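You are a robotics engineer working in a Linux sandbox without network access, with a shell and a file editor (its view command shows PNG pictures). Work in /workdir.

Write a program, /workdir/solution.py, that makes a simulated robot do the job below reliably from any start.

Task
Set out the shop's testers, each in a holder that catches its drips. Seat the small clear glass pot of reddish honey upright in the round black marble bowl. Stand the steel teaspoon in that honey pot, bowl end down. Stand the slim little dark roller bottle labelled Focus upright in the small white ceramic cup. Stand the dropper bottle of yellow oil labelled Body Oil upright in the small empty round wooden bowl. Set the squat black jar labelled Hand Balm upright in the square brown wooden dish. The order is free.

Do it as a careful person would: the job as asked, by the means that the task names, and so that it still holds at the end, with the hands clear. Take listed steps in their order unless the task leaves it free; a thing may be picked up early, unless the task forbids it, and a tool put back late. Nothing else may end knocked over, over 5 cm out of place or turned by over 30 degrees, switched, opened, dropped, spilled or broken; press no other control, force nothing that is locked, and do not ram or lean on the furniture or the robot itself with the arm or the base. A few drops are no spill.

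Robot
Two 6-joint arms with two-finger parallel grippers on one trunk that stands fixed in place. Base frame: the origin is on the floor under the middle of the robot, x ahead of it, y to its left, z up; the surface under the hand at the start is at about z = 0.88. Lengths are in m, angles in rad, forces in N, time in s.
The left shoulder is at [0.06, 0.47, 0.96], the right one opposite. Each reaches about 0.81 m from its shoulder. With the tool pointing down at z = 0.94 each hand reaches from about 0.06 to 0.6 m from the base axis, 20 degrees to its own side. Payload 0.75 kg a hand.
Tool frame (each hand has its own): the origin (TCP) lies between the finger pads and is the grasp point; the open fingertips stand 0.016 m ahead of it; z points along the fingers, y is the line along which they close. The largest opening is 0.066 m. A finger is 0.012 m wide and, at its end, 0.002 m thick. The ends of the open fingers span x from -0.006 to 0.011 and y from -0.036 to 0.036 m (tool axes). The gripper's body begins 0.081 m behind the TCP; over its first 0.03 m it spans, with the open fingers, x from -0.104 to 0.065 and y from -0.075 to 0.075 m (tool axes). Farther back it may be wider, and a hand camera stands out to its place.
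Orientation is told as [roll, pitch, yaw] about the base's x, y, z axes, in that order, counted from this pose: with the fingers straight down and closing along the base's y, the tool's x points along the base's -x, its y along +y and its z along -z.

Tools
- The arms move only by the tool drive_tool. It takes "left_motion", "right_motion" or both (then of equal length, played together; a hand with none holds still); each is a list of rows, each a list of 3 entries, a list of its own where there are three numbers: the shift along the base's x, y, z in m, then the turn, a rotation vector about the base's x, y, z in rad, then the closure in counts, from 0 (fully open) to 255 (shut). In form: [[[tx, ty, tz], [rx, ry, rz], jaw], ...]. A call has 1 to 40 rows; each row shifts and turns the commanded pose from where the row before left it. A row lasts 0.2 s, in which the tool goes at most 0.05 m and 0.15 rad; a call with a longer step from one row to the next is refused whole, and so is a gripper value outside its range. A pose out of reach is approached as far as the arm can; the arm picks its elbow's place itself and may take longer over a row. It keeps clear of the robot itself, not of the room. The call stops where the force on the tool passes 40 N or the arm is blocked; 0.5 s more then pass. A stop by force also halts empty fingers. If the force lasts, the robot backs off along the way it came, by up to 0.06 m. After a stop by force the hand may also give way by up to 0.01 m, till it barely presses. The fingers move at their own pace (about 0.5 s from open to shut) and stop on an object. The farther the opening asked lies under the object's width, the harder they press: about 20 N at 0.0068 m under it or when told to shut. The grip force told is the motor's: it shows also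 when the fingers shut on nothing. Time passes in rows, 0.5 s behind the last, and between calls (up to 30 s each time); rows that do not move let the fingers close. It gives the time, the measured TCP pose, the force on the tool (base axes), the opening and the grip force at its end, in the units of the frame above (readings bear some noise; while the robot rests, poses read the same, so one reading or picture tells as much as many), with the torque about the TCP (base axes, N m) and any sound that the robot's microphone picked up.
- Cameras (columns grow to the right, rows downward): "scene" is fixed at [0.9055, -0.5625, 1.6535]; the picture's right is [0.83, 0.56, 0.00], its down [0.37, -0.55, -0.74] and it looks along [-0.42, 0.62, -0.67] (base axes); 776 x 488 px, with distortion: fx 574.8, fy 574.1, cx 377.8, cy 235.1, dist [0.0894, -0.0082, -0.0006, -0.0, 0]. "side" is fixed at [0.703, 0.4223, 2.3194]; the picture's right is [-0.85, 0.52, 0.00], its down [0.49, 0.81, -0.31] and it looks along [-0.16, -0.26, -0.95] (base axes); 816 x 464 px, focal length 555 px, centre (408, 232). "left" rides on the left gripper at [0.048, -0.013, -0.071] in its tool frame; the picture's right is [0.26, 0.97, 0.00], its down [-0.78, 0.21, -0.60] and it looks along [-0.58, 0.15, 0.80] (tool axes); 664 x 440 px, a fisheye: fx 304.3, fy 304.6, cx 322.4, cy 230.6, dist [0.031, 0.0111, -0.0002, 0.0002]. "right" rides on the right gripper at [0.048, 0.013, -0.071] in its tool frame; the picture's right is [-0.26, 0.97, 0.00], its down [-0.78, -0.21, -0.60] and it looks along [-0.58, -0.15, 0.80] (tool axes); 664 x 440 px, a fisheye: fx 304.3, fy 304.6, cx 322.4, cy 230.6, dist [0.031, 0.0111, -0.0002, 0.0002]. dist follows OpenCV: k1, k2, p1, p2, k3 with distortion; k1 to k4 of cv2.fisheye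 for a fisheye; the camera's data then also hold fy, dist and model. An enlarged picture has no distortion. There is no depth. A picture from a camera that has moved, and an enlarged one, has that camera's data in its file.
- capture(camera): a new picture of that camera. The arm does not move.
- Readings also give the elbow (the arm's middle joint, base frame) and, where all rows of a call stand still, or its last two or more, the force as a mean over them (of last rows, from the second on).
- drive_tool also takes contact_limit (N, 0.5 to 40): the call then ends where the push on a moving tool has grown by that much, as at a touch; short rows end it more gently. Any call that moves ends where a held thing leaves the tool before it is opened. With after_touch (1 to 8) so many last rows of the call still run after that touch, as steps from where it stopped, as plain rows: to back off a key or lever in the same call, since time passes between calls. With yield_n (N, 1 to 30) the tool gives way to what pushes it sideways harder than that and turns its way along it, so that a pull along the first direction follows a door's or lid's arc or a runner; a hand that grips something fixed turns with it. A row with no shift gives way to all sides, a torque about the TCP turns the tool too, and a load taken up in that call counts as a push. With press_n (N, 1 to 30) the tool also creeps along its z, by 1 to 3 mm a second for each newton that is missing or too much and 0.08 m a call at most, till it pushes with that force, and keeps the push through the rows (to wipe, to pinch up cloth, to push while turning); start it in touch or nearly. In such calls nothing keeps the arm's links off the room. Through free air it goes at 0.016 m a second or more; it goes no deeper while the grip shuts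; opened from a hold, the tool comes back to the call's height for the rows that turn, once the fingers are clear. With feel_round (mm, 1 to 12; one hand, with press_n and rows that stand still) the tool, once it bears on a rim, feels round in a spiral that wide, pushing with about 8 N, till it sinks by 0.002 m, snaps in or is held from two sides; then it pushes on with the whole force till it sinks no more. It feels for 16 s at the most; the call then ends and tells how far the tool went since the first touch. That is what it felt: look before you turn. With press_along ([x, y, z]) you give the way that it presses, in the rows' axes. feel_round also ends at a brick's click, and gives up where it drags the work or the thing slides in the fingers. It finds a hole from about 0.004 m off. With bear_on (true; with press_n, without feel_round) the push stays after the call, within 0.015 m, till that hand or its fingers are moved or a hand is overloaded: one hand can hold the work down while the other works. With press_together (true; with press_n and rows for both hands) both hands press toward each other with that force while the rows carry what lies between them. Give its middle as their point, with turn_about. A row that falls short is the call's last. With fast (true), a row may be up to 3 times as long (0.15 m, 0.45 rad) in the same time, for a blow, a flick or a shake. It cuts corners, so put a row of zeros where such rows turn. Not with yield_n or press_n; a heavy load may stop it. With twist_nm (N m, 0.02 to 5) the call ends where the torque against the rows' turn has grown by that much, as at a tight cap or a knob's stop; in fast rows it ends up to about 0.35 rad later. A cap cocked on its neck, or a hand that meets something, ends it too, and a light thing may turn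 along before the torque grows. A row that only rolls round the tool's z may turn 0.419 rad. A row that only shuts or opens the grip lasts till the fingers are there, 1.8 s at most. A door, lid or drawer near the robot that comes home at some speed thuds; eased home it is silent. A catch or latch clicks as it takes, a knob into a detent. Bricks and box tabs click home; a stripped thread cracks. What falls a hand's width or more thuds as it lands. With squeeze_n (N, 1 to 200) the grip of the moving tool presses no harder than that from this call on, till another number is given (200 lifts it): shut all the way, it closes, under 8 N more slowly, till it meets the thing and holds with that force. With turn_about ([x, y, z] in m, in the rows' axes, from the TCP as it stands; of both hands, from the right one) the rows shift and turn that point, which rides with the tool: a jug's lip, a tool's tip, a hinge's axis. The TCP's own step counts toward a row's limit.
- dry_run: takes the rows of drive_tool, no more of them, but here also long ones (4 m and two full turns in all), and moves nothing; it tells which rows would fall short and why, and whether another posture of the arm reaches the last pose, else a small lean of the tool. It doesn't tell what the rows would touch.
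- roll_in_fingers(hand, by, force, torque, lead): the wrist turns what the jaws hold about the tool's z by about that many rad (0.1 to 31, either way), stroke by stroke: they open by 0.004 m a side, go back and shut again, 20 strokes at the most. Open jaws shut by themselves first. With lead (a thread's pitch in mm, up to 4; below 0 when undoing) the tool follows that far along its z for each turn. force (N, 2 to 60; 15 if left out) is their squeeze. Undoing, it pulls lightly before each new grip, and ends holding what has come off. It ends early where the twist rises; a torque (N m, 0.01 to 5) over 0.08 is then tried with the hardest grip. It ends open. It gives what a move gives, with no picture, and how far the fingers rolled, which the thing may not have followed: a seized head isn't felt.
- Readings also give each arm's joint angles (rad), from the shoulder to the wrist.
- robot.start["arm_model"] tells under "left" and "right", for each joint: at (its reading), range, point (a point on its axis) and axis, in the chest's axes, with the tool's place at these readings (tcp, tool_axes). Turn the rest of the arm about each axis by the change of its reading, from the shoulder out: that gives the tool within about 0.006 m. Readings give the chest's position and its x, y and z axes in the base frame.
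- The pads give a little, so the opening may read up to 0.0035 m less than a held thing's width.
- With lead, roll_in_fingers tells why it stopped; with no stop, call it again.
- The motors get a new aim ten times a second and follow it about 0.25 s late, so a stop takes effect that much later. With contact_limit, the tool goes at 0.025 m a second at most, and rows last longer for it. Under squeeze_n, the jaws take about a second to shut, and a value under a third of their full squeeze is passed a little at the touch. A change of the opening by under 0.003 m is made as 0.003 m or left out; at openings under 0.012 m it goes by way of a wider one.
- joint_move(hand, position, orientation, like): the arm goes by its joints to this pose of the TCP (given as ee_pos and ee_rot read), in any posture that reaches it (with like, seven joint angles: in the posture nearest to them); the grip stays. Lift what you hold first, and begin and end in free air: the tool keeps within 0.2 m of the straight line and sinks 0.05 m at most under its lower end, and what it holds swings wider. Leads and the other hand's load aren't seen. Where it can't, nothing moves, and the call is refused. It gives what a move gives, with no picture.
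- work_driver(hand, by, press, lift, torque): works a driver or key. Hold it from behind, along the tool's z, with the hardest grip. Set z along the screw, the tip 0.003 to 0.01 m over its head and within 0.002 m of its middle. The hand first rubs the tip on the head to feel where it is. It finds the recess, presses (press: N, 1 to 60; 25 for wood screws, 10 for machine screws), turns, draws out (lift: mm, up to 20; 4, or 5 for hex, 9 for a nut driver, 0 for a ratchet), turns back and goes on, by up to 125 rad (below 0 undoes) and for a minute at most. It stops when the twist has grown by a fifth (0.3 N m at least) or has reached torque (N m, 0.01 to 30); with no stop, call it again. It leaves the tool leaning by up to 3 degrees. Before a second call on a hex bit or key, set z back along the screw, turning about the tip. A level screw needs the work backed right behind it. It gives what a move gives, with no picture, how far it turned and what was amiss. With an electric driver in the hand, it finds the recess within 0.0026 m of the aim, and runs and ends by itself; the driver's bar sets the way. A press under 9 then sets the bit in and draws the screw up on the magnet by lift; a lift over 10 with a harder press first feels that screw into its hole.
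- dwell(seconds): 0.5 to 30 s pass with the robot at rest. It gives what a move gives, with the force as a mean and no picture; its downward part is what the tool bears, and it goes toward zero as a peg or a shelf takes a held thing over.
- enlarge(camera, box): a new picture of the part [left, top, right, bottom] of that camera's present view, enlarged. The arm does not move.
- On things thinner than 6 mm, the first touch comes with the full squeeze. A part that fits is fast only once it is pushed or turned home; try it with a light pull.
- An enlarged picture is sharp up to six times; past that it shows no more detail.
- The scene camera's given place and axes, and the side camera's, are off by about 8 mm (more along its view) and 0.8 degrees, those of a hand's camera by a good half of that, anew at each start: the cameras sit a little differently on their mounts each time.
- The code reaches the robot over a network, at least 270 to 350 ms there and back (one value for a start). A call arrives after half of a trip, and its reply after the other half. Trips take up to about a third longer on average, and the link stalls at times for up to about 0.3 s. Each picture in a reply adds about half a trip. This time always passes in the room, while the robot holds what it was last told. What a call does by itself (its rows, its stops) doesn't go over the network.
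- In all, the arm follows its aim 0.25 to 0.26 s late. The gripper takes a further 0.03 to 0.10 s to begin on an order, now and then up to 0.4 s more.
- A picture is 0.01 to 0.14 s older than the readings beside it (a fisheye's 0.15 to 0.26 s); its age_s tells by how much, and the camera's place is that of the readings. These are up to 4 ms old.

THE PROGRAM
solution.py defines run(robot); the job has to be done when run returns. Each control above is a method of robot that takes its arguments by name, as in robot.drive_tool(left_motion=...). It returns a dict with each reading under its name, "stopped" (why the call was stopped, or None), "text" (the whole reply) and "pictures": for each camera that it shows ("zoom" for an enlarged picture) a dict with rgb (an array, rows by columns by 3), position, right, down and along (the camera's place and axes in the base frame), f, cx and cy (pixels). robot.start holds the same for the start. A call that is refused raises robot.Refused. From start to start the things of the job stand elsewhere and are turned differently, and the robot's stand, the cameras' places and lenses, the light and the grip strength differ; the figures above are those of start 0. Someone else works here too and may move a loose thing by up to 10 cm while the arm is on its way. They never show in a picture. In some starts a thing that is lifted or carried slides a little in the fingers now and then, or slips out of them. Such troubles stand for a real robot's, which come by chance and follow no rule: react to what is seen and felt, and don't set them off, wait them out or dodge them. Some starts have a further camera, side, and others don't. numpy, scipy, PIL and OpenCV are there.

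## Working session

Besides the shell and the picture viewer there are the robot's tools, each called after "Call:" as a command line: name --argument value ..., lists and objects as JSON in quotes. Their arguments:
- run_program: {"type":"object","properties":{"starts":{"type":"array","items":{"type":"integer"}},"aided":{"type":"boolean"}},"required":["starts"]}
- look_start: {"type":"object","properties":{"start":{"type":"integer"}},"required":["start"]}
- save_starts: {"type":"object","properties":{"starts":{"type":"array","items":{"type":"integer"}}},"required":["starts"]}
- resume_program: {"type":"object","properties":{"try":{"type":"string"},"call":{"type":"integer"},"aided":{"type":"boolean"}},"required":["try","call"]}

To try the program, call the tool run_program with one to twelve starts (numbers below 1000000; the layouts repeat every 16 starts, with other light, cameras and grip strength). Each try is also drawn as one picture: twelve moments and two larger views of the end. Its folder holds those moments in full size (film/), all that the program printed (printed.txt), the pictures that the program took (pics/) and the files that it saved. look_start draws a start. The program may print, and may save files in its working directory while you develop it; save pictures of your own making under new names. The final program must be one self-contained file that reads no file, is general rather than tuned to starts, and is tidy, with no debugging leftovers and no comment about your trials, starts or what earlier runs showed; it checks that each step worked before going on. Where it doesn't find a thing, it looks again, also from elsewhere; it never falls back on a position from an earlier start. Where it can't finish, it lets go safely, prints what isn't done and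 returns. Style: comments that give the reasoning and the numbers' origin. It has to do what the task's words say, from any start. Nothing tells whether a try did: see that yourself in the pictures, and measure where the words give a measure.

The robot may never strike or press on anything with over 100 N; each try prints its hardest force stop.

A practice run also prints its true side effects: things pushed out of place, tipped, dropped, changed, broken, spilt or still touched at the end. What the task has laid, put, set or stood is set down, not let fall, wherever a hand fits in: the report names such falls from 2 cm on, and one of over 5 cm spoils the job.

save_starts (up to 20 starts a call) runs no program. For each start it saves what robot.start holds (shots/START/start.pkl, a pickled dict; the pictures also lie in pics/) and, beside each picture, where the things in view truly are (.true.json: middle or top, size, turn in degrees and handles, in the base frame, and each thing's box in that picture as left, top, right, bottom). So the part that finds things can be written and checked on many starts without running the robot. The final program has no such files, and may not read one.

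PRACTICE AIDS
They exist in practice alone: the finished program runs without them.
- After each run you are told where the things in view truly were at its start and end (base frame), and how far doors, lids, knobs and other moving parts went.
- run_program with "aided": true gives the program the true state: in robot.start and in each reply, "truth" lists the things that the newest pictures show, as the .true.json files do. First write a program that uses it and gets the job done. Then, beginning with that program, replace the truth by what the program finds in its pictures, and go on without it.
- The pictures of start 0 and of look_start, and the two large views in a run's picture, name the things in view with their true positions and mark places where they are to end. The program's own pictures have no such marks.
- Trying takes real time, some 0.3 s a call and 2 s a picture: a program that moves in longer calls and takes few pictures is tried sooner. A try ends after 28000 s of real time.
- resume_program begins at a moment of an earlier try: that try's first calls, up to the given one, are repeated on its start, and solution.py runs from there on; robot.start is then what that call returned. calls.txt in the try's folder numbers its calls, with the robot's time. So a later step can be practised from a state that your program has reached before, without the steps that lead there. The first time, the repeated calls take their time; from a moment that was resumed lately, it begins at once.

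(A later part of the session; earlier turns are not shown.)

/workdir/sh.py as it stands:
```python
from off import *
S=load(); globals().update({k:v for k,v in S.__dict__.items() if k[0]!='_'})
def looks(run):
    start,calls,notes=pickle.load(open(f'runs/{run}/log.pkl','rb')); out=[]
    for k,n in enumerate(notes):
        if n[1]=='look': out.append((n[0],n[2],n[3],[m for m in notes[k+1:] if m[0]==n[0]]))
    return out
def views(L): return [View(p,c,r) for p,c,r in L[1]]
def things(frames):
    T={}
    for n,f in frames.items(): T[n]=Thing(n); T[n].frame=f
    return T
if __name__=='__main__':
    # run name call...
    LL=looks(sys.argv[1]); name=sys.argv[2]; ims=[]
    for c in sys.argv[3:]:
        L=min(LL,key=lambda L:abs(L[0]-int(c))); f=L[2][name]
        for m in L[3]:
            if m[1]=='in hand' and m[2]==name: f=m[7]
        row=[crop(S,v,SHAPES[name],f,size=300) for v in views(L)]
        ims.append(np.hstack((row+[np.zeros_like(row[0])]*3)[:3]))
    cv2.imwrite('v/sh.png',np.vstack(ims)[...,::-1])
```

```bash
cd /workdir && cat src/h_rig.py src/i_stock.py src/j_job.py
```

```text
# ---------------------------------------------------------------------------------------------
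# Moving and looking
# ---------------------------------------------------------------------------------------------

# Aims of the left arm for looking over the table: x, y, z, yaw from its bearing, tilt.  They are
# over 0.17 m up, which clears the tallest tester, and move every joint.  The right arm's are
# mirrored.
SURVEY_AIMS = np.array([(0.33, 0.33, 1.10, -0.5, 0), (0.36, 0.10, 1.11, 0.9, 0),
                        (0.42, 0.06, 1.06, 0, 0.6), (0.45, 0.20, 1.06, 1.9, 0),
                        (0.36, 0.20, 1.05, -0.7, 0.4)])
PARKING_AIM = np.array([0.12, 0.20, 1.10, 0, 0])      # off the table, out of the other arm's way


def own_aim(arm, listed):
    aim = listed * [1, SIDES[arm.side], 1, SIDES[arm.side], 1]
    aim[3] += arm.bearing(aim)
    return aim


class Rig:
    """The robot's arms and cameras."""

    def __init__(self, robot):
        self.robot = robot
        self.arms = [Arm(side, robot.start) for side in SIDES]
        self.fixed = {name: View(picture, given_pose(picture))
                      for name, picture in robot.start["pictures"].items() if name not in SIDES}
        self.map = None

    def send(self, arm, rows):
        for index in range(0, len(rows), 40):
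            try:
                reply = self.robot.drive_tool(**{arm.side + "_motion": rows[index:index + 40]})
            except self.robot.Refused as refusal:
                raise Trouble(f"a move was refused: {refusal}") from refusal
            for each in self.arms:
                each.take_readings(reply)
            if reply["stopped"]:
                raise Trouble(f"the {arm.side} hand was stopped: {reply['stopped']}")

    def set_jaws(self, arm, opening, step=FULL_OPENING):
        """Changes the opening by `step` a row, and waits till the fingers are there."""
        count = int(abs(opening - arm.opening) / step) + 1
        jaws = [int(np.clip(round(255 * (1 - width / FULL_OPENING)), 0, 255))
                for width in np.linspace(arm.opening, opening, count + 1)[1:]]
        arm.jaw = jaws[-1]
        self.send(arm, [[[0, 0, 0], [0, 0, 0], jaw] for jaw in jaws + [arm.jaw] * 2])

    def drive(self, arm, way, step):
        """Moves the hand through some aims, in rows of at most `step`.

        The rows are counted from where the hand is, so each call makes up for what the last fell
        short.  Before a joint turns back, its command first crosses the play.
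        """
        start = joints = arm.joints(arm.read)
        strain = arm.strain
        commands = [arm.command(joints, strain)]
        for aim in way:
            wanted = arm.joints_to_read(aim)
            needed = np.where(np.abs(wanted - joints) > 0.1 * DEG, np.sign(wanted - joints), strain)
            if np.abs((needed - strain) * PLAY).max() > 0.3 * DEG:
                commands.append(arm.command(joints, needed))
            joints, strain = wanted, needed
            commands.append(arm.command(joints, strain))
        rows = []
        for last, command in zip(commands, commands[1:]):
            shift = command[:3, 3] - last[:3, 3]
            spin = Rotation.from_matrix(command[:3, :3] @ last[:3, :3].T).as_rotvec()
            count = int(max(np.linalg.norm(shift), np.linalg.norm(spin) / 4) / step) + 1
            rows += [[(shift / count).tolist(), (spin / count).tolist(), arm.jaw]] * count
        self.send(arm, rows + [[[0, 0, 0], [0, 0, 0], arm.jaw]])
        reached = arm.joints(arm.read)
        stuck = np.abs(reached - start) < 0.1 * DEG
        arm.strain = np.clip(strain + stuck * (joints - reached) / PLAY, -1, 1)
        note("drive", arm.side, way[-1], arm.aim)

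    def follow(self, arm, way, step):
        """Follows a route in parts, so that errors do not add up; its first aim is the rise."""
        for part in np.split(way, range(1, len(way), 7)):
            self.drive(arm, part, step)

    def glide(self, arm, goal, stride=15 * MM, tolerance=1.2 * MM):
        """Goes straight to an aim, slowly and in short calls."""
        count = int(np.linalg.norm(goal[:3] - arm.aim[:3]) / stride) + 1
        for aim in np.linspace(arm.aim, goal, count + 1)[1:]:
            self.drive(arm, [aim], 8 * MM)
        for _ in range(3):
            # The height matters least, and a small change of it is the hardest to make.
            if np.linalg.norm((goal - arm.aim)[:3] * [1, 1, 0.4]) < tolerance:
                break
            self.drive(arm, [goal], 8 * MM)

    def touch_down(self, arm, aim):
        """Lowers the hand by 2 mm a step till what it holds bears on something, near this aim.

        The force readings drown in friction, but the soft arm shows a touch by staying behind its
        command.  Friction alone can hold it for some 6 mm, so an early stop has to last longer.
        """
        behind = 0
        while (behind < (4 if arm.aim[2] < aim[2] + 2 * MM else 10) * MM
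               and arm.aim[2] > aim[2] - 8 * MM):
            wanted = arm.aim[2] - 2 * MM
            self.drive(arm, [at_height(aim, wanted)], 8 * MM)
            behind = max(behind + arm.aim[2] - wanted, 0)
            note("sink", arm.aim[2] - aim[2], behind)
        # Left pressing, the hand would sink into the holder as soon as the jaws let go.
        self.send(arm, [[[0, 0, behind], [0, 0, 0], arm.jaw]] + [[[0, 0, 0], [0, 0, 0], arm.jaw]])

    def fly(self, arm, listed):
        """Goes straight from one aim high over the table to another."""
        self.drive(arm, np.linspace(arm.aim, own_aim(arm, listed), 8)[1:], 30 * MM)

    def capture(self, arm):
        return self.robot.capture(camera=arm.side)["pictures"][arm.side]

    def overflight(self, rise):
        """Each hand's pictures from the survey aims; the arms begin and end parked."""
        pictures = []
        for arm in self.arms:
            for listed in SURVEY_AIMS:
                self.fly(arm, raised(listed, rise))
                pictures.append((arm, self.capture(arm)))
            self.fly(arm, PARKING_AIM)
        return pictures

    def zoom(self, name, points):
        """A fixed camera's enlarged view of some points, in a list; none if it cannot see them."""
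        whole = self.fixed[name]
        pixels = np.clip(whole.project(points), 0, whole.size)
        box = np.r_[pixels.min(0), pixels.max(0)].astype(int)
        if (box[2:] - box[:2]).min() < 24:
            return []
        picture = self.robot.enlarge(camera=name, box=box.tolist())["pictures"]["zoom"]
        return [View(picture, whole.camera, [piece for arm in self.arms for piece in arm.pieces()])]

    def zooms(self, points):
        return [view for name in self.fixed for view in self.zoom(name, points)]

    def tiles(self, name):
        """The work area in three enlarged views."""
        edges = np.linspace(*WORK_AREA[2:], 4)
        return [view for ys in zip(edges, edges[1:])
                for view in self.zoom(name, grid(WORK_AREA[:2], ys, [TABLE_Z]))]

    def placed(self, arm, picture):
        """A hand camera's view, placed by the arm's model and then by the table's grain."""
        tool = arm.trim @ arm.modelled(given_pose(picture) @ inverse(arm.given_mount))
        view = View(picture, tool @ arm.mount,
                    [apply(tool, finger) for finger in hand_parts(arm.opening)[:2]])
        ok = self.map.locate([view], 0.25 * DEG, 1.5 * MM)
        note("trim", ok and len(ok[0]), apply(view.camera @ inverse(arm.mount), PINCH) - apply(tool, PINCH))
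        return view

    def hand_view(self, arm):
        """A fresh view from the hand, which also tells where the hand truly is."""
        picture = self.capture(arm)
        arm.read = given_pose(picture) @ inverse(arm.given_mount)
        view = self.placed(arm, picture)
        arm.trim = view.camera @ inverse(arm.modelled(arm.read) @ arm.mount)
        return view

    def calibrate(self):
        """Calibrates arms and cameras on the table's grain; returns the hands' views of it."""
        for arm in self.arms:
            self.fly(arm, PARKING_AIM)
        tiles = self.tiles("scene")
        self.map = TableMap(tiles)
        pictures, shots = [], []
        for rise in (0, 25 * MM, 50 * MM):
            for arm, picture in self.overflight(rise):
                pictures.append((arm, picture))
                view = View(picture, given_pose(picture))
                if matches := self.map.locate([view], 3 * DEG, 10 * MM):
                    shots.append((arm, view, *matches))
            if all(sum(shot[0] is arm for shot in shots) >= 3 for arm in self.arms):
                break
        else:
            raise Trouble("the hand cameras cannot make out the table")
        note("shots", len(shots))
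        scene = fit_calibration(self.arms, self.fixed["scene"].camera, shots)
        for view in [self.fixed["scene"], *tiles]:
            view.camera = scene
        self.map = TableMap(tiles)
        if "side" in self.fixed:
            above = self.tiles("side")
            if above and self.map.locate(above, 0.8 * DEG, 8 * MM):
                self.fixed["side"].camera = above[0].camera
                self.map = TableMap(tiles + above)
            else:
                del self.fixed["side"]
        note("calibration", [(a.offsets, a.mount, a.trim) for a in self.arms], {n: v.camera for n, v in self.fixed.items()}, self.map.pattern.astype(np.float16), self.map.mask.astype(bool))
        return [self.placed(arm, picture) for arm, picture in pictures]


# ---------------------------------------------------------------------------------------------
# Keeping track of the things
# ---------------------------------------------------------------------------------------------

# Levels of a match's quality: an empty place gives under GONE and a likeness under FOUND.  A thing
# that has shifted by part of its width may still give nearly CLEAR at its old place.
GONE, FOUND, CLEAR = 0.2, 0.35, 0.8
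NEAR = 0.13                               # someone may move a thing by up to 0.1 m


class Stock:
    def __init__(self):
        self.things = {name: Thing(name) for name in SHAPES}

    def known(self, but=None):
        return [t for t in self.things.values() if t.frame is not None and t is not but]

    def lost(self):
        return [thing for thing in self.things.values() if thing.lost]

    def holder(self, thing):
        return self.things[ERRANDS[thing.name].holder]

    def finder(self, thing, views):
        return Finder(thing.shape, views, self.known(thing))

    def is_set(self, name):
        """Whether a tester is seen in its holder: the spoon leaning, the others upright."""
        thing = self.things[name]
        return thing.seated and not thing.lost and (name == "spoon" or ERRANDS[name].upright(thing))

    def is_done(self, name):
        """A tester that has fallen into its holder still has to be set down in it."""
        return self.is_set(name) and not self.things[name].fell

    def places(self, thing, radius):
        """A test for places within a radius of a thing's last one, but not deep inside a vessel."""
        vessels = pillars(t for t in self.known(thing) if t.shape.floor and not t.lost)

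        def allows(points):
            free = side_gaps(points, vessels).min(1, initial=1) > -15 * MM
            if thing.frame is None:
                return free
            return free & (np.linalg.norm(points[:, :2] - thing.frame[:2, 3], axis=1) < radius)

        return allows

    def move(self, thing, frame):
        """Gives a thing that has been moved its new pose; what stands in it goes along."""
        shift = pose(place=frame[:3, 3] - thing.frame[:3, 3])
        thing.frame = frame
        for name, errand in ERRANDS.items():
            if errand.holder == thing.name and self.things[name].seated:
                self.move(self.things[name], shift @ self.things[name].frame)

    def update(self, views, wanted, held=None):
        """Measures the wanted things again; returns those at rest that have been moved."""
        moved = []
        note("look", [(v.picture, v.camera, [s.points for s in v.robot]) for v in views], {t.name: t.frame for t in self.known()})
        for thing in self.known(held):
            finder = self.finder(thing, views)
            if thing.lost or finder.share_seen(thing.frame) < 0.5:
                note("follow", thing.name, finder.share_seen(thing.frame))
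                continue
            frame = finder.fit_resting(thing.frame, 6 * MM)
            quality = finder.quality(frame)
            note("follow", thing.name + "*" * (thing in wanted), finder.share_seen(thing.frame), quality, frame[:3, 3] - thing.frame[:3, 3])
            if quality < (FOUND if thing.seated else CLEAR):
                merit, elsewhere = finder.search(views, thing.shape.rests, self.places(thing, NEAR))
                if merit > max(FOUND, quality + 0.1):
                    note("searched", thing.name, merit, elsewhere)
                    self.move(thing, elsewhere)
                    thing.seated = False
                    moved.append(thing)
                    continue
            if thing in wanted:
                thing.lost = quality < GONE
                thing.frame = frame if quality > FOUND else thing.frame
        return moved

    def find(self, thing, views, rough_views, radius=NEAR):
        """Searches for a thing on the table and, if it has been handled, in its holder."""
        finder = self.finder(thing, views)
        note("look", [(v.picture, v.camera, [s.points for s in v.robot]) for v in views], {t.name: t.frame for t in self.known()})
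        holder = self.holder(thing) if thing.handled else None
        found = [(FOUND, None, False)]
        if holder and thing.name != "spoon":
            frame = finder.fit_resting(pose(place=holder.floor_middle), 16 * MM)
            found.append((finder.quality(frame), frame, True))
        if max(found, key=first)[0] < CLEAR:
            rests = thing.shape.rests[:1] if thing.frame is None else thing.shape.rests
            merit, frame = finder.search(rough_views, rests, self.places(thing, radius))
            found.append((merit, frame, False))
            if holder and GONE < merit < CLEAR:
                merit, frame = finder.search_propped(frame)
                found.append((merit - 0.15, frame, False))     # more freedom fits noise better
            if holder:
                # Steel behind glass shows faintly.  An upright bottle, seen from one side, is much
                # like one that leans that way.
                quality, frame = finder.search_toppled(holder, ERRANDS[thing.name])
                found.append((quality + (0.15 if thing.name == "spoon" else -0.1), frame, True))
        _, frame, seated = max(found, key=first)
        note("find", thing.name, [round(float(entry[0]), 2) for entry in found[1:]], seated, frame)
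        thing.lost = frame is None
        if not thing.lost:
            thing.frame, thing.seated = frame, seated


# ---------------------------------------------------------------------------------------------
# The job
# ---------------------------------------------------------------------------------------------

CRUISING_Z = TABLE_Z + 0.145              # over the tallest tester standing in its holder
DESCENT = 30 * MM                         # the most that a hand sinks between two looks
SHUT = 2 * MM                             # the opening under which the jaws are empty
TRIES = 6                                 # for each tester


class Job:
    def __init__(self, robot):
        self.rig = Rig(robot)
        self.stock = Stock()
        self.tries = dict.fromkeys(ERRANDS, 0)
        self.plan = None                      # of the errand in hand
        self.held = None                      # the thing in the hand
        self.arm = None                       # the arm that holds it
        self.grip = None                      # its pose in the tool frame
        self.grip_seen = True                 # the last pictures bore that pose out
        self.putting_back = False             # it is on its way back to the table

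    # ----- getting about and looking

    def travel(self, arm, goal):
        """Takes the empty hand to an aim, over everything on the table."""
        hand = np.vstack([filled(part) for part in hand_parts(FULL_OPENING)])
        _, way = route(arm, arm.aim, goal, self.stock.known(), 25 * MM, hand)
        self.rig.follow(arm, way, 30 * MM)

    def park(self, arms):
        for arm in arms:
            aim = own_aim(arm, PARKING_AIM)
            if np.linalg.norm(aim[:3] - arm.aim[:3]) > 40 * MM:
                self.travel(arm, aim)

    def close_views(self, thing):
        return self.rig.zooms(thing.frame[:3, 3] + block((-80, 80), (-80, 80), (0, 130)))

    def survey(self, hand_views=()):
        """Looks at everything with the arms out of the way, and searches for what is missing."""
        self.park(self.rig.arms)
        tiles = [view for name in self.rig.fixed for view in self.rig.tiles(name)]
        views = [*tiles, *hand_views]
        self.stock.update(views, self.stock.known())
        for thing in self.stock.lost():
            close = self.close_views(self.stock.holder(thing)) if thing.handled else []
            self.stock.find(thing, views + close, tiles)
        if self.stock.lost():
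            # The hands look from elsewhere, high enough to clear the spoon standing in the pot.
            views = tiles + [self.rig.placed(*shot) for shot in self.rig.overflight(30 * MM)]
            for thing in self.stock.lost():
                self.stock.find(thing, views, views, np.inf)

    def watch(self, arm, *wanted):
        """Measures the hand, its load and the wanted things; returns those that have been moved."""
        around = block((-110, 110), (-110, 110), (0, 60))
        places = np.vstack([thing.frame[:3, 3] + around for thing in self.stock.known()])
        views = [self.rig.hand_view(arm), *self.rig.zooms(places)]
        if self.held:
            self.check_grip(views)
        return self.stock.update(views, wanted, self.held)

    def check_grip(self, views):
        thing, tool = self.held, self.arm.tool
        if self.arm.opening < SHUT:
            raise Trouble(f"the {thing.shape.title} has slipped out")
        old = self.grip
        thing.frame = tool @ self.grip
        # Behind the pot's glass and honey, the spoon's outline cannot be trusted.
        pot = self.stock.things["pot"]
        if thing.name != "spoon" or gap(thing.points, pillars([pot])) > 0:
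            finder = self.stock.finder(thing, views)
            thing.frame = finder.fit_held(thing.frame, tool)
            self.grip = inverse(tool) @ thing.frame
            self.grip_seen = finder.edge_scores(thing.frame[None], 1)[0] > GONE
        note("in hand", thing.name, self.arm.opening, self.stock.finder(thing, views).quality(thing.frame), apply(self.grip, self.plan.pinch) - apply(old, self.plan.pinch), Rotation.from_matrix(self.grip[:3, :3] @ old[:3, :3].T).as_rotvec()[1], thing.frame)

    def require(self, *things):
        for thing in things:
            if thing.lost:
                raise Trouble(f"the {thing.shape.title} is not to be seen")

    def planner(self, thing):
        self.require(thing, self.plan.target)
        return Planner(thing, self.stock.things, self.plan)

    # ----- the steps of an errand

    def approach(self, arm, thing, aim):
        """Lowers the open fingers round a thing, making sure on the way that nothing has moved."""
        self.rig.set_jaws(arm, self.plan.opening)
        lowest = thing.top + 30 * MM
        heights = np.linspace(lowest, max(lowest, CRUISING_Z), 12)
        start = max([z for z in heights if arm.slack(at_height(aim, z)) > LEAST_SLACK] + [lowest])
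        self.travel(arm, at_height(aim, start))
        for height in [*np.linspace(start, aim[2], int((start - aim[2]) / DESCENT) + 2)[1:], None]:
            moved = self.watch(arm, thing)
            planner = self.planner(thing)
            if thing in moved or moved and planner.whole_cost(arm, aim) == np.inf:
                raise Trouble(f"the {moved[0].shape.title} has been moved")
            aim = np.r_[planner.pinch_place(), aim[3:]]
            aside = np.linalg.norm((aim - arm.aim)[:2])
            if aside > (4 if height else 2) * MM:
                self.rig.glide(arm, at_height(aim, arm.aim[2]))
            if height:
                self.rig.glide(arm, at_height(aim, height))

    def grasp(self, arm, thing):
        width = ERRANDS[thing.name].width
        # The jaws close slowly, so that the first finger to touch does not knock the thing over.
        self.rig.set_jaws(arm, max(width - 10 * MM, 0), 4 * MM)
        self.rig.set_jaws(arm, 0)
        note("gripped", thing.name, arm.opening)
        thing.handled = True
        if not max(width - 6 * MM, SHUT) < arm.opening < width + 3 * MM:
            self.release(arm, thing)
            raise Trouble(f"the fingers have missed the {thing.shape.title}")
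        self.held, self.arm, self.grip = thing, arm, inverse(arm.tool) @ thing.frame
        self.grip[1, 3] -= apply(self.grip, self.plan.pinch)[1]       # the jaws centre it
        thing.seated = self.putting_back = False

    def lift(self, arm, thing):
        """Lifts the thing just off the table; if it slides, one try is spent on a better grip."""
        pinch = apply(self.grip, self.plan.pinch)
        self.rig.glide(arm, raised(arm.aim, SLIDE + MOVING_GAP), 20 * MM, np.inf)
        self.watch(arm)
        slide = np.linalg.norm(apply(self.grip, self.plan.pinch) - pinch)
        if slide > 8 * MM and self.tries[thing.name] == 1:
            raise Trouble(f"the {thing.shape.title} has slid in the fingers")

    def carry(self, arm, thing):
        """Takes the thing to 10 mm over its target's floor; returns the aim to set it down at."""
        moved, stance = True, None
        for _ in range(20):
            planner = self.planner(thing)
            if not (self.grip_seen or self.putting_back):
                raise Trouble(f"the {thing.shape.title} does not hang in the fingers as it should")
            if moved or planner.set_down_cost(arm, self.grip, *stance) == np.inf:
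                cost, *stance = planner.set_down(arm, self.grip)
                if cost == np.inf:
                    raise Trouble(f"this grip cannot set the {thing.shape.title} down")
            aim = planner.set_down_aim(self.grip, *stance)
            error = arm.aim - aim
            aside = max(np.linalg.norm(error[:2]), 70 * MM * np.abs(error[3:]).max())
            if aside > 20 * MM:
                shortfall, way = planner.carrying_route(arm, arm.aim, aim, self.grip)
                if shortfall > LEAST_SLACK:
                    raise Trouble(f"there is no way to carry the {thing.shape.title}")
                self.rig.follow(arm, way, 20 * MM)
            elif aside > 4 * MM or error[2] > 14 * MM:
                if aside > 4 * MM:
                    self.rig.glide(arm, raised(aim, max(error[2], 10 * MM)))
                # No push makes up for a shortfall here: the thing may have slid onto the floor.
                self.rig.glide(arm, raised(aim, max(error[2] - DESCENT, 10 * MM)), tolerance=np.inf)
            else:
                return aim
            moved = self.watch(arm, self.plan.target)
        raise Trouble(f"the {thing.shape.title} does not come to rest over its target")

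    def set_down(self, arm, thing, aim):
        self.rig.touch_down(arm, aim)
        if arm.opening < SHUT:
            raise Trouble(f"the {thing.shape.title} has slipped out")
        thing.frame, thing.fell = arm.tool @ self.grip, False
        self.release(arm, thing)

    def release(self, arm, thing):
        """Opens the jaws slowly and takes them straight up off the thing."""
        self.rig.set_jaws(arm, self.plan.opening, 4 * MM)
        self.held, thing.lost = None, True
        self.rig.glide(arm, at_height(arm.aim, thing.top + 15 * MM), tolerance=4 * MM)

    def run_errand(self, thing):
        self.require(thing, self.stock.holder(thing))
        cost, arm, aim, self.plan = best_plan(thing, self.stock.things, self.rig.arms)
        note("plan", thing.name, cost, arm and arm.side, aim, self.plan and (self.plan.target.name, *self.plan[1:]))
        if cost == np.inf:
            raise Trouble(f"there is no way to take the {thing.shape.title}")
        self.park(other for other in self.rig.arms if other is not arm)
        self.approach(arm, thing, aim)
        self.grasp(arm, thing)
        self.lift(arm, thing)
        self.set_down(arm, thing, self.carry(arm, thing))
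        views = [self.rig.hand_view(arm), *self.close_views(self.plan.target)]
        self.stock.update(views, [self.plan.target])
        self.stock.find(thing, views, views)

    def put_back(self):
        """Empties the hand after a trouble: what it still holds is set down on the table."""
        thing, arm = self.held, self.arm
        self.rig.set_jaws(arm, 0)
        if arm.opening < SHUT:
            # It lies somewhere under the hand, which keeps clear of it on leaving.
            thing.frame = pose(place=[*arm.aim[:2], TABLE_Z])
            self.held, thing.lost, thing.fell = None, True, True
            return
        self.watch(arm)
        options = [(np.inf, None)]
        for rank, (target, laid) in enumerate(free_spots(thing, self.stock.things)):
            self.plan = self.plan._replace(target=target, laid=laid)
            cost = self.planner(thing).carrying_cost(arm, arm.aim, self.grip)
            options.append((cost + rank, self.plan))
        cost, plan = min(options, key=first)
        if cost < np.inf and not self.putting_back:
            self.plan, self.putting_back = plan, True
            aim = self.carry(arm, thing)
        else:
            # With no way to a free spot, it is lowered where it is till it rests on something.
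            aim = raised(arm.aim, TABLE_Z - thing.points[:, 2].min())
        self.set_down(arm, thing, aim)

    # ----- the whole

    def next_errand(self):
        """The open errand that has failed least.  The spoon, which stands tall, comes last."""
        names = [name for name in ERRANDS if self.tries[name] < TRIES and not self.stock.is_done(name)]
        return min(names, key=lambda name: (name == "spoon", self.tries[name]), default=None)

    def work(self):
        self.survey(self.rig.calibrate())
        sure = True
        for _ in range(len(ERRANDS) * (TRIES + 1)):
            try:
                if self.held:
                    self.put_back()
                if not sure:
                    self.survey()
                name = self.next_errand()
                if name is None:
                    return
                self.tries[name] += 1
                sure = False
                self.run_errand(self.stock.things[name])
                # The last errand, like one that has failed, is followed by a look at everything.
                sure = self.stock.is_done(name) and self.next_errand() is not None
            except Trouble as trouble:
                print(f"Looking again: {trouble}.")
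                note("trouble", str(trouble))


def run(robot):
    job = Job(robot)
    try:
        job.work()
    except Trouble as trouble:
        print(f"Giving up: {trouble}.")
    undone = [name for name in ERRANDS if not job.stock.is_done(name)]
    for name in undone:
        state = "has fallen into" if job.stock.is_set(name) else "is not seen standing in"
        print(f"Not done: the {SHAPES[name].title} {state} the {SHAPES[ERRANDS[name].holder].title}.")
    if not undone:
        print("All five testers stand in their holders.")
```

View /workdir/runs/010_start20/film.png

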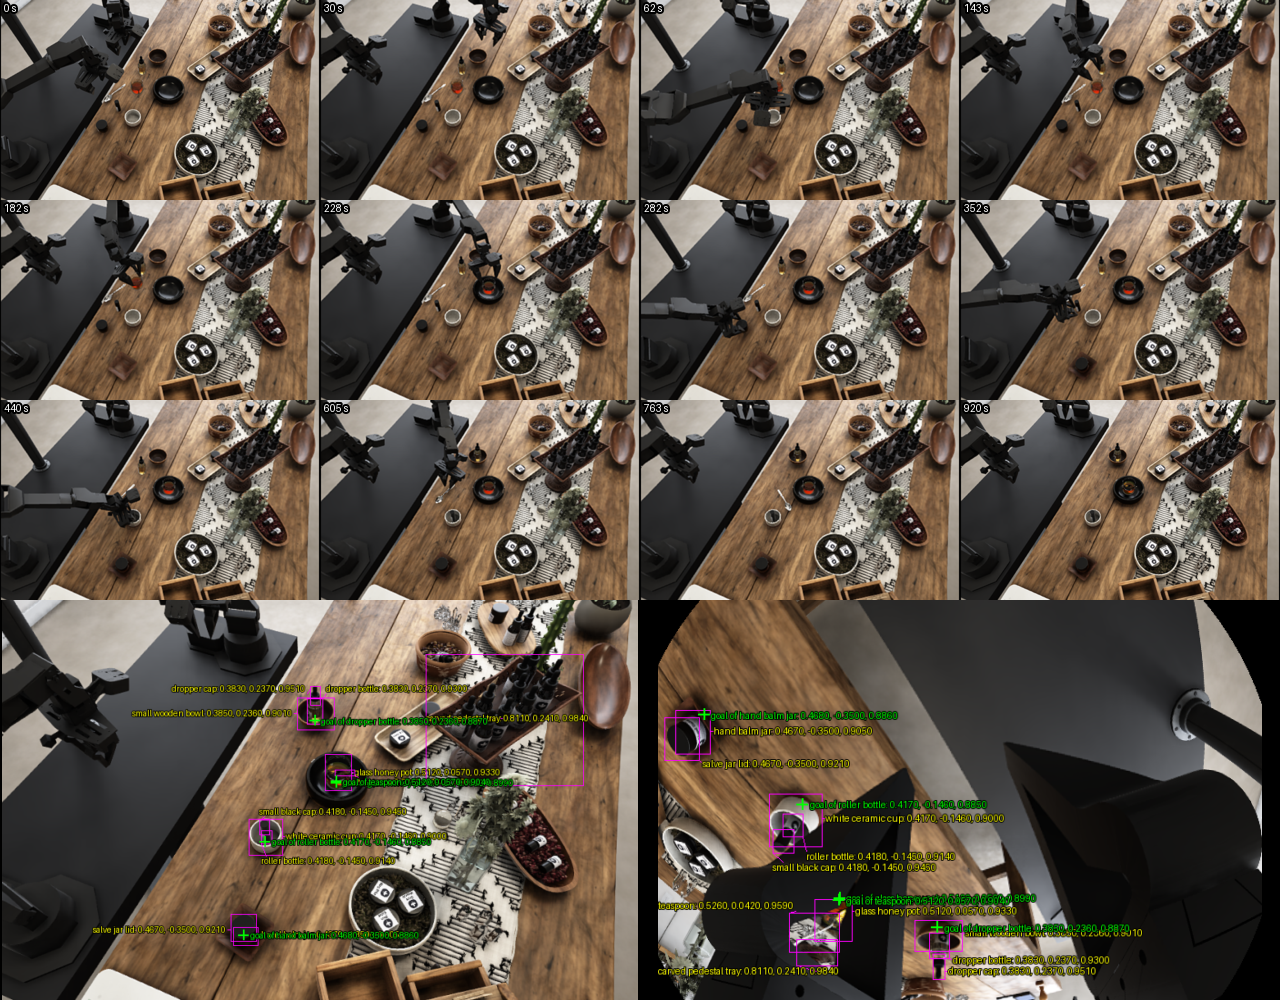

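```bash
cd /workdir && cat src/e_shapes.py src/f_find.py
```

```text
# ---------------------------------------------------------------------------------------------
# The things' shapes (mm, from the foot's middle; measured in enlarged pictures)
# ---------------------------------------------------------------------------------------------

def rings(*profile):
    """Points on level circles, each given as (radius, height)."""
    angles = np.arange(32) * np.pi / 16
    return np.vstack([np.c_[radius * np.cos(angles), radius * np.sin(angles), np.full(32, height)]
                      for radius, height in profile]) * MM


def squares(*profile):
    """Corners of level squares, each given as (half side, height)."""
    return np.vstack([np.array([[1, 1, 0], [-1, 1, 0], [-1, -1, 0], [1, -1, 0]]) * half
                      + [0, 0, height] for half, height in profile]) * MM


def strip(*profile):
    """Both edges of a flat piece that runs along x, given as (x, half width, height)."""
    return np.array([[x, side * half, height] for x, half, height in profile
                     for side in (1, -1)]) * MM


class Shape:
    """Convex parts with their colours, from the lowest up, and rims that show from above."""

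    def __init__(self, title, parts, rims=(), symmetry=0, floor=0, mouth=(0, 0), fallen=None):
        self.title = title
        self.parts = parts
        self.rims = list(rims)
        self.symmetry = symmetry              # the turn after which it looks the same; 0 if round
        self.floor = floor * MM               # height of a vessel's inner floor
        self.mouth = np.array(mouth) * MM     # inner radius and height of its rim
        self.points = np.vstack([points for _, points in parts])
        self.radius = np.linalg.norm(self.points[:, :2], axis=1).max()
        self.height = self.points[:, 2].max()
        self.middle = np.array([0, 0, self.height / 2])
        self.solid = Solid(self.points, vessel=floor > 0)
        # How it rests on the table: as it is laid out, and after a fall.
        self.rests = [np.eye(4)] if fallen is None else [np.eye(4), self.resting(fallen)]

    def resting(self, rotation):
        """The pose, so turned, with the middle over the origin and the lowest point level with it."""
        return pose(rotation, -at_height(rotation @ self.middle, (self.points @ rotation[2]).min()))


ON_ITS_SIDE = turn_y(np.pi / 2)
OVERTURNED = turn_y(3 * DEG) @ np.diag([1, -1, -1])   # the spoon then rests on its neck and tip
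SHAPES = {
    "marble": Shape("black marble bowl",
                    [("black", rings((65, 0), (73, 9), (76, 30), (73, 45)))],
                    [rings((66.5, 45)), rings((73, 45))], floor=19, mouth=(66.5, 45)),
    "cup": Shape("white cup", [("white", rings((35, 8.5), (35.5, 40.5)))],
                 [rings((31.5, 40))], floor=5, mouth=(31.5, 40)),
    "wooden": Shape("wooden bowl", [(None, rings((30, 2), (41.5, 14), (50, 39))),
                                    ("brown", rings((45.5, 40.5)))], floor=7, mouth=(45.5, 40.5)),
    "dish": Shape("wooden dish", [("brown", squares((29, 4), (43, 19.5)))], [squares((43, 19.5))],
                  symmetry=np.pi / 2, floor=6, mouth=(38, 19.5)),
    "pot": Shape("honey pot", [(None, rings((24, 3), (28, 18), (31, 30), (28, 59))),
                               ("honey", rings((24, 5), (28.5, 22), (26.5, 35.5)))],
                 [rings((26.5, 35.5)), rings((27, 66))], floor=5, mouth=(27, 66),
                 fallen=ON_ITS_SIDE),
    "jar": Shape("Hand Balm jar", [("black", rings((23.5, 3), (24, 31), (23, 40)))],
                 [rings((23, 40))], fallen=ON_ITS_SIDE),
    "dropper": Shape("Body Oil bottle", [(None, rings((20.5, 4), (20, 57), (12, 70))),
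                                         ("black", rings((12, 76.5), (11.5, 89))),
                                         ("black", rings((5.5, 89), (5.5, 114), (3, 118)))],
                     fallen=ON_ITS_SIDE),
    "roller": Shape("Focus roller", [("grey", rings((10.3, 2), (10, 43))),
                                     ("black", rings((9.3, 43), (9.2, 72)))], [rings((9, 72))],
                    fallen=ON_ITS_SIDE),
    "spoon": Shape("teaspoon", [("grey", strip((-69, 3, 3.5), (-65, 4.7, 2), (-48, 4.7, 1.2))),
                                ("grey", strip((-48, 4.7, 1.2), (-18, 3.5, 6.8), (16, 2.3, 13))),
                                ("grey", strip((16, 2.3, 13), (26, 3.5, 11))),
                                ("grey", strip((26, 3.5, 11), (33, 11, 10), (44, 15, 9),
                                               (56, 13.5, 8.5), (66, 9, 9.5), (71, 3, 9.7),
                                               (60, 6, 2), (47, 6.5, 1), (34, 5, 4)))],
                   symmetry=2 * np.pi, fallen=OVERTURNED),
}
# A free spot of the table, where a thing can be set down for a while, is a holder with no rim.
SPOT = Shape("free spot", [(None, rings((1, -1), (1, 0)))], mouth=(np.inf, 0))


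class Thing:
    def __init__(self, name, frame=None):
        self.name = name
        self.shape = SHAPES.get(name, SPOT)
        self.frame = frame                    # its last known pose
        self.lost = frame is None             # it is not seen there
        self.seated = False                   # it is in its holder
        self.handled = False                  # a hand has touched it
        self.fell = False                     # it has slipped out and not been set down since

    @property
    def points(self):
        return apply(self.frame, self.shape.points)

    @property
    def top(self):
        return self.points[:, 2].max()

    @property
    def floor_middle(self):
        return apply(self.frame, [0, 0, self.shape.floor])

    def hides(self, eye, points):
        to_own = inverse(self.frame)
        return self.shape.solid.hides(apply(to_own, eye), apply(to_own, points))


def inside(polygon, pixels):
    """How many pixels each place lies inside a convex polygon that runs clockwise on screen."""
    along = unit(np.roll(polygon, -1, 0) - polygon)
    offset = pixels[:, None] - polygon
    return (along[:, 0] * offset[..., 1] - along[:, 1] * offset[..., 0]).min(1)


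def silhouette(points, frame, view):
    """The points of a convex part that form its outline, and their pixel places."""
    pixels = view.project(apply(frame, points))
    corners = cv2.convexHull(pixels.astype(np.float32), returnPoints=False)[:, 0]
    return points[corners], pixels[corners]


def resampled(loop, step):
    """Evenly spaced points and tangents along a closed line."""
    legs = np.roll(loop, -1, 0) - loop
    ends = np.cumsum(np.linalg.norm(legs, axis=1))
    places = np.arange(step / 2, ends[-1], step)
    leg = np.searchsorted(ends, places)
    tangents = unit(legs[leg])
    return loop[leg] + legs[leg] - tangents * (ends[leg] - places)[:, None], tangents


def uncovered(shape, frame, view, index, points):
    """Which points of one part are not covered by the parts above it."""
    pixels = view.project(apply(frame, points))
    free = np.ones(len(points), bool)
    for _, upper in shape.parts[index + 1:]:
        free &= inside(silhouette(upper, frame, view)[1], pixels) < 0
    return free


def outline(shape, frame, view):
    """Points and tangents, in the thing's own axes, of the lines that it shows in a view."""
    step = np.clip(shape.radius / 6, 2.5 * MM, 6 * MM)
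    lines = [resampled(rim, step) for rim in shape.rims]
    for index, (_, part) in enumerate(shape.parts):
        points, tangents = resampled(silhouette(part, frame, view)[0], step)
        free = uncovered(shape, frame, view, index, points)
        # Where two parts of one colour meet there is no line.
        for colour, lower in shape.parts[:index]:
            if colour == shape.parts[index][0]:
                polygon = silhouette(lower, frame, view)[1]
                free &= inside(polygon, view.project(apply(frame, points))) < 0
        lines.append((points[free], tangents[free]))
    return [np.vstack(column) for column in zip(*lines)]


# ---------------------------------------------------------------------------------------------
# Finding and measuring things
# ---------------------------------------------------------------------------------------------

CELL = 2 * MM
CELLS = grid(np.arange(*WORK_AREA[:2], CELL), np.arange(*WORK_AREA[2:], CELL), [TABLE_Z]).reshape(
    round((WORK_AREA[1] - WORK_AREA[0]) / CELL), -1, 3)
X, Y, Z = np.eye(3)


def blob_filters(points, sight):
    """Averaging filters for a part, as it is seen against a level plane, and for its fringe."""
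    flat = points[:, :2] - (points[:, 2:] - points[:, 2].mean()) * sight[:2] / sight[2]
    half = int(np.abs(flat).max() / CELL) + 6
    inner = np.zeros((2 * half + 1,) * 2, np.float32)
    corners = np.round(flat[:, ::-1] / CELL + half).astype(np.int32)
    cv2.fillConvexPoly(inner, cv2.convexHull(corners), 1)
    fringe = cv2.dilate(inner, cv2.getStructuringElement(cv2.MORPH_ELLIPSE, (9, 9))) - inner
    return inner / inner.sum(), fringe / fringe.sum()


class Finder:
    """Matches one shape with some views, in which other things may stand before it."""

    def __init__(self, shape, views, others):
        self.shape = shape
        self.views = views
        self.others = others

    def seen(self, view, points):
        eye = view.camera[:3, 3]
        free = view.sample(view.framed, points) > 0.9
        for body in view.robot + self.others:
            if free.any():
                free[free] = ~body.hides(eye, points[free])
        return free

    def share_seen(self, frame):
        """The share of the thing's outline that the best of the views can see."""
        return max(self.seen(view, apply(frame, outline(self.shape, frame, view)[0])).mean()
                   for view in self.views)

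    def edge_scores(self, frames, level):
        """How well the outline lies on edges at each of some near poses; a match gives about 1."""
        middle = frames[len(frames) // 2]
        total, count = np.zeros(len(frames)), 10
        for view in self.views:
            if not view.sample(view.framed, apply(middle, self.shape.points)).any():
                continue
            points, tangents = outline(self.shape, middle, view)
            seen = self.seen(view, apply(middle, points))
            if seen.mean() < 0.15:
                continue
            points, tangents = points[seen], tangents[seen]
            along = unit(view.project(apply(middle, points + MM * tangents))
                         - view.project(apply(middle, points)))
            normal = np.c_[along[:, 1]**2 - along[:, 0]**2, -2 * along[:, 0] * along[:, 1]]
            local = (inverse(view.camera) @ frames)[:, :3].transpose(0, 2, 1)
            pixels = view.pixels(points @ local[:, :3] + local[:, 3:])
            total += np.einsum("fpk,pk->f", lookup(view.edges[level], pixels), normal)
            count += len(points)
        return total / count

    def fit(self, frame, slides, turns=(), reach=8 * MM, pivot=None):
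        """The best matching pose within reach, sliding along and turning about the given axes."""
        pivot = self.shape.middle if pivot is None else pivot
        lever = np.linalg.norm(self.shape.points - pivot, axis=1).max()
        for level, step, count in ((0, 2 * MM, round(reach / (2 * MM))), (1, 0.8 * MM, 3),
                                   (1, 0.3 * MM, 3)):
            amounts = grid(*[np.arange(-count, count + 1) * step] * (len(slides) + len(turns)))
            rotations = turn(amounts[:, len(slides):] @ np.reshape(turns, (-1, 3)) / lever)
            frames = np.tile(frame, (len(amounts), 1, 1))
            frames[:, :3, :3] = rotations @ frame[:3, :3]
            frames[:, :3, 3] = (apply(frame, pivot) - frames[:, :3, :3] @ pivot
                                + amounts[:, :len(slides)] @ np.reshape(slides, (-1, 3)))
            # The slight pull toward the middle keeps what the views do not show as it was.
            scores = self.edge_scores(frames, level) - 3 * np.linalg.norm(amounts, axis=1)
            frame = frames[scores.argmax()]
        return frame

    def fit_resting(self, frame, reach=8 * MM):
        round_one = self.shape.symmetry == 0 and frame[2, 2] > 0.9
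        return self.fit(frame, [X, Y], [] if round_one else [Z], reach)

    def fit_held(self, frame, tool):
        """The pose of a thing that may have slid down or turned between the pads."""
        pivot, pads, closing = apply(inverse(frame) @ tool, PINCH), tool[:3, [0, 2]].T, tool[:3, 1]
        slid = self.fit(self.fit(frame, [Z], [], 40 * MM), pads)
        swung = self.fit(frame, [Z], [closing], 30 * MM, pivot)
        frames = [frame, slid] + [self.fit(start, pads, [closing], 10 * MM, pivot)
                                  for start in (frame, slid, swung)]
        scores = np.array([self.edge_scores(each[None], 1)[0] for each in frames])
        note("held scores", scores)
        # Each freedom gains up to 0.05 by fitting to noise alone.
        return frames[np.argmax(scores - [0, 0.05, 0.13, 0.13, 0.13])]

    def colour_share(self, samples):
        """The share of the seen points that have the colour named with them."""
        hits, count = 0, 1e-3
        for view, colour, points in samples:
            seen = self.seen(view, points) if len(points) else []
            if np.any(seen):
                hits += view.sample(view.colours[colour], points[seen]).sum()
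                count += np.sum(seen)
        return hits / count

    def quality(self, frame):
        """Edge score times the share of the thing that shows in its own colours."""
        edges = self.edge_scores(frame[None], 1)[0]
        if self.shape is SHAPES["pot"]:
            edges /= 0.7                      # clear glass shows that much of an opaque outline
            if apply(frame, self.shape.points)[:, 2].min() > TABLE_Z + 6 * MM:
                return edges                  # over the black bowl the honey loses its colour
        samples = []
        for view in self.views:
            for index, (colour, part) in enumerate(self.shape.parts):
                if colour:
                    edge = resampled(silhouette(part, frame, view)[0], 5 * MM)[0]
                    points = np.vstack([edge + k * (edge.mean(0) - edge) for k in (0.25, 0.6)])
                    points = points[uncovered(self.shape, frame, view, index, points)]
                    samples.append((view, colour, apply(frame, points)))
        return edges * self.colour_share(samples)

    def merit(self, frame):
        """Quality, less where no bare table is round it: likenesses stand on trays and in bowls."""
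        samples = []
        for view in self.views:
            edge = apply(frame, resampled(silhouette(self.shape.points, frame, view)[0], 5 * MM)[0])
            outward = unit(np.cross(np.roll(edge, -1, 0) - edge, edge - view.camera[:3, 3]))
            samples.append((view, "table", edge + 8 * MM * outward))
        return self.quality(frame) * (0.4 + 0.6 * self.colour_share(samples))

    def candidates(self, views, rest, allows):
        """Poses, resting as given, at which the thing's colours stand out from the table's."""
        allowed = allows(CELLS.reshape(-1, 3)).reshape(CELLS.shape[:2])
        if not allowed.any():
            return []
        parts = [(colour, apply(rest, points)) for colour, points in self.shape.parts if colour]
        span = np.linalg.norm(apply(rest, self.shape.points)[:, :2], axis=1).max()
        period = self.shape.symmetry if rest[2, 2] > 0.9 else 2 * np.pi
        yaws = np.arange(0, period or 1e-3, 7 * MM / span)
        rows, columns = (slice(index.min(), index.max() + 1) for index in np.nonzero(
            cv2.dilate(np.uint8(allowed), np.ones((2 * int(span / CELL) + 9,) * 2))))
        cells, allowed = CELLS[rows, columns], allowed[rows, columns]
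        total, weight = np.zeros((len(yaws), *allowed.shape), np.float32), len(parts) / 2
        for view in views:
            mask = view.without(other.points for other in self.others)
            for colour, points in parts:
                pixels = view.project(cells + points[:, 2].mean() * Z)
                framed, clear = lookup(view.framed, pixels), lookup(mask, pixels)
                if not clear[allowed].any():
                    continue
                own = lookup(view.colours[colour], pixels)
                table = lookup(view.colours["table"], pixels) * (1 - own)
                # What is hidden counts a little against it, or every known thing would be a peak.
                layers = (own - 0.5) * clear - 0.2 * (framed - clear), (table - 0.5) * clear
                sight = np.mean(unit(cells[allowed & (clear > 0)] - view.camera[:3, 3]), 0)
                weight = weight + blur(framed, span / CELL / 2)
                for response, yaw in zip(total, yaws):
                    for layer, kernel in zip(layers, blob_filters(points @ turn_z(yaw).T, sight)):
                        response += cv2.filter2D(layer, -1, kernel, borderType=cv2.BORDER_CONSTANT)
        best = np.float32(total.max(0) / weight * allowed)
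        peaks = np.argwhere((best == cv2.dilate(best, np.ones((13, 13)))) & (best > 0.05))
        return [pose(turn_z(yaws[total[:, i, j].argmax()]), cells[i, j]) @ rest
                for i, j in sorted(peaks, key=lambda cell: -best[tuple(cell)])[:12]]

    def search(self, views, rests, allows):
        """Merit and pose of the best match at an allowed place; `views` serve the rough search."""
        found = [(0, None)]
        for rest in rests:
            for rough in self.candidates(views, rest, allows):
                frame = self.fit_resting(rough, 12 * MM)
                if allows(apply(frame, [self.shape.middle]))[0]:
                    found.append((self.merit(frame), frame))
        note("search", self.shape.title, [(round(float(m), 2), f[:2, 3].round(3)) for m, f in found[1:]])
        return max(found, key=first)

    def search_propped(self, near):
        """Merit and pose of the best match near a pose that is aslant, as with one side on a rim."""
        place = pose(place=at_height(apply(near, self.shape.middle), TABLE_Z))
        slants = [turn(lean * turn_z(azimuth)[:, 0])
                  for lean, azimuth in grid([14, 24, 34], np.arange(0, 360, 30)) * DEG]
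        frames = [self.fit(place @ self.shape.resting(slant @ base), [X, Y], [], 12 * MM)
                  for base in (near[:3, :3], np.eye(3)) for slant in slants]
        frame = max(frames, key=lambda frame: self.edge_scores(frame[None], 1)[0])
        frame = self.fit(self.fit(frame, [X, Y], [X, Y], 4 * MM), [X, Y, Z], [Z], 4 * MM)
        return self.merit(frame), frame

    def search_toppled(self, holder, errand):
        """Quality and pose of the best match that lies in a holder or leans on its rim."""
        radius, height = holder.shape.mouth
        half, upright = errand.width / 2, turn(np.cross(errand.up, Z) * np.pi / 2)
        if np.ptp(self.shape.points @ errand.up) < 2 * radius:
            rests = [pose(place=holder.shape.floor * Z) @ self.shape.rests[1]]
        else:
            rests = []
            for lean, facing in grid(np.arange(25, 61, 5), [0, 180] if self.shape.symmetry else [0]) * DEG:
                foot_z = holder.shape.floor + half * np.sin(lean)
                foot_x = radius - half / np.cos(lean) - (height - foot_z) * np.tan(lean)
                if foot_x > -1.5 * radius:
                    rests.append(pose(turn_y(lean) @ turn_z(facing) @ upright, [foot_x, 0, foot_z])
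                                 @ pose(place=-errand.foot))
        rough = [holder.frame @ pose(turn_z(azimuth)) @ rest
                 for rest in rests for azimuth in np.arange(0, 360, 8) * DEG]
        found = []
        for frame in sorted(rough, key=lambda frame: self.edge_scores(frame[None], 0)[0])[-6:]:
            axis = frame[:3, :3] @ errand.up
            hinge = unit(np.cross(Z, axis))
            frame = self.fit(frame, [axis, np.cross(hinge, axis)], [Z, hinge], 6 * MM, errand.foot)
            found.append((self.quality(frame), frame))
        return max(found, key=first)
```

```bash
cd /workdir && cat sh2.py sh3.py t32.py; python lg.py 010_start20 "in hand,trouble,plan,gripped" 320 520 | cut -c1-200
```

```text
from sh import *
# run name:call ...  (draws the refit pose)
LL=looks(sys.argv[1]); ims=[]
for a in sys.argv[2:]:
    name,c=a.split(':'); L=min(LL,key=lambda L:abs(L[0]-int(c))); V=views(L); T=things(L[2])
    F=Finder(SHAPES[name],V,[t for k,t in T.items() if k!=name]); g=F.fit_resting(T[name].frame,6*MM)
    print(a,F.quality(T[name].frame).round(2),F.quality(g).round(2),[ (round(float(Finder(SHAPES[name],[v],F.others).share_seen(g)),2),round(float(Finder(SHAPES[name],[v],F.others).quality(T[name].frame)),2),round(float(Finder(SHAPES[name],[v],F.others).quality(g)),2)) for v in V])
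    row=[crop(S,v,SHAPES[name],T[name].frame,size=260,pad=1.5) for v in V]
    ims.append(np.hstack((row+[np.zeros_like(row[0])]*3)[:3]))
cv2.imwrite('v/sh.png',np.vstack(ims)[...,::-1])
from sh import *
# run call: all views with all outlines
LL=looks(sys.argv[1]); L=min(LL,key=lambda L:abs(L[0]-int(sys.argv[2]))); V=views(L); T=things(L[2]); ims=[]
for v in V[:6]:
    im=(255*(v.rgb/255.)**.8).astype(np.uint8).copy()
    for t in T.values():
        p,_=outline(t.shape,t.frame,v)
        for q in v.project(apply(t.frame,p)):
            if np.abs(q).max()<3000: cv2.circle(im,tuple(np.round(q*4).astype(int)),3,(0,255,0),-1,cv2.LINE_AA,2)
    for c in cv2.findContours(np.uint8(v.without([])<.5),cv2.RETR_LIST,cv2.CHAIN_APPROX_SIMPLE)[0]: cv2.polylines(im,[c],True,(0,128,255),1)
    k=min(640/im.shape[1],440/im.shape[0]); im=cv2.resize(im,None,fx=k,fy=k,interpolation=cv2.INTER_AREA); o=np.zeros((440,640,3),np.uint8); o[:im.shape[0],:im.shape[1]]=im[:440,:640]; ims.append(o)
print([v.rgb.shape for v in V])
if len(ims)%2: ims.append(0*ims[0])
cv2.imwrite('v/sh.png',np.vstack([np.hstack(ims[i:i+2]) for i in range(0,len(ims),2)])[...,::-1])
from sh import *
# run name call... : crops of the pose that find() gave
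run,name=sys.argv[1:3]; LL=looks(run); ims=[]
for c in map(int,sys.argv[3:]):
    L=[L for L in LL if L[0]==c][-1]; fs=[m[5] for m in L[3] if m[1]=='find' and m[2]==name and m[5] is not None]; f=fs[-1] if fs else L[2][name]
    V=[v for v in views(L) if Finder(SHAPES[name],[v],[]).share_seen(f)>.6][-3:]
    row=[crop(S,v,SHAPES[name],f,size=250,pad=1.8,draw=k) for v in V for k in (0,1)]
    ims.append(np.hstack((row+[np.zeros_like(row[0])]*6)[:6]))
cv2.imwrite('v/sh.png',np.vstack(ims)[...,::-1])
328 plan spoon 7.8 left (array([325.9,  -6.7, 886.5]), array([ 77.4, -15. ])) ('pot', False, array([-18. ,   0. ,   6.5]), 0.028)
363 gripped spoon 0.0066
368 in hand spoon 6.6 q0.63 [ 2.3  0.  -1. ] -0.0
375 in hand spoon 6.6 q0.16 [ 0. -0.  0.] 0.0
381 in hand spoon 6.6 q0.16 [ 0. -0.  0.] 0.0
381 trouble the teaspoon does not hang in the fingers as it should
385 in hand spoon 6.6 q0.31 [4.7 0.  3.9] 3.0
392 in hand spoon 6.6 q0.52 [-0.  0.  0.] 0.0
398 in hand spoon 6.6 q0.58 [-5.6  0.  -2.4] -0.0
408 in hand spoon 6.6 q0.65 [-0.2 -0.  -1.4] -0.0
434 plan spoon 8.1 left (array([404.9, -14.3, 886.5]), array([-221.7,  -25. ])) ('pot', False, array([-18. ,   0. ,   6.5]), 0.028)
472 gripped spoon 0.007
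477 in hand spoon 6.8 q0.97 [ 1.7  0.  -0.6] 0.0
484 in hand spoon 6.8 q0.28 [0. 0. 0.] -0.0
490 in hand spoon 6.8 q0.28 [-1.6 -0.   3.7] 5.8
497 in hand spoon 6.8 q0.20 [0. 0. 0.] 0.0
502 in hand spoon 6.8 q0.20 [0. 0. 0.] 0.0
```

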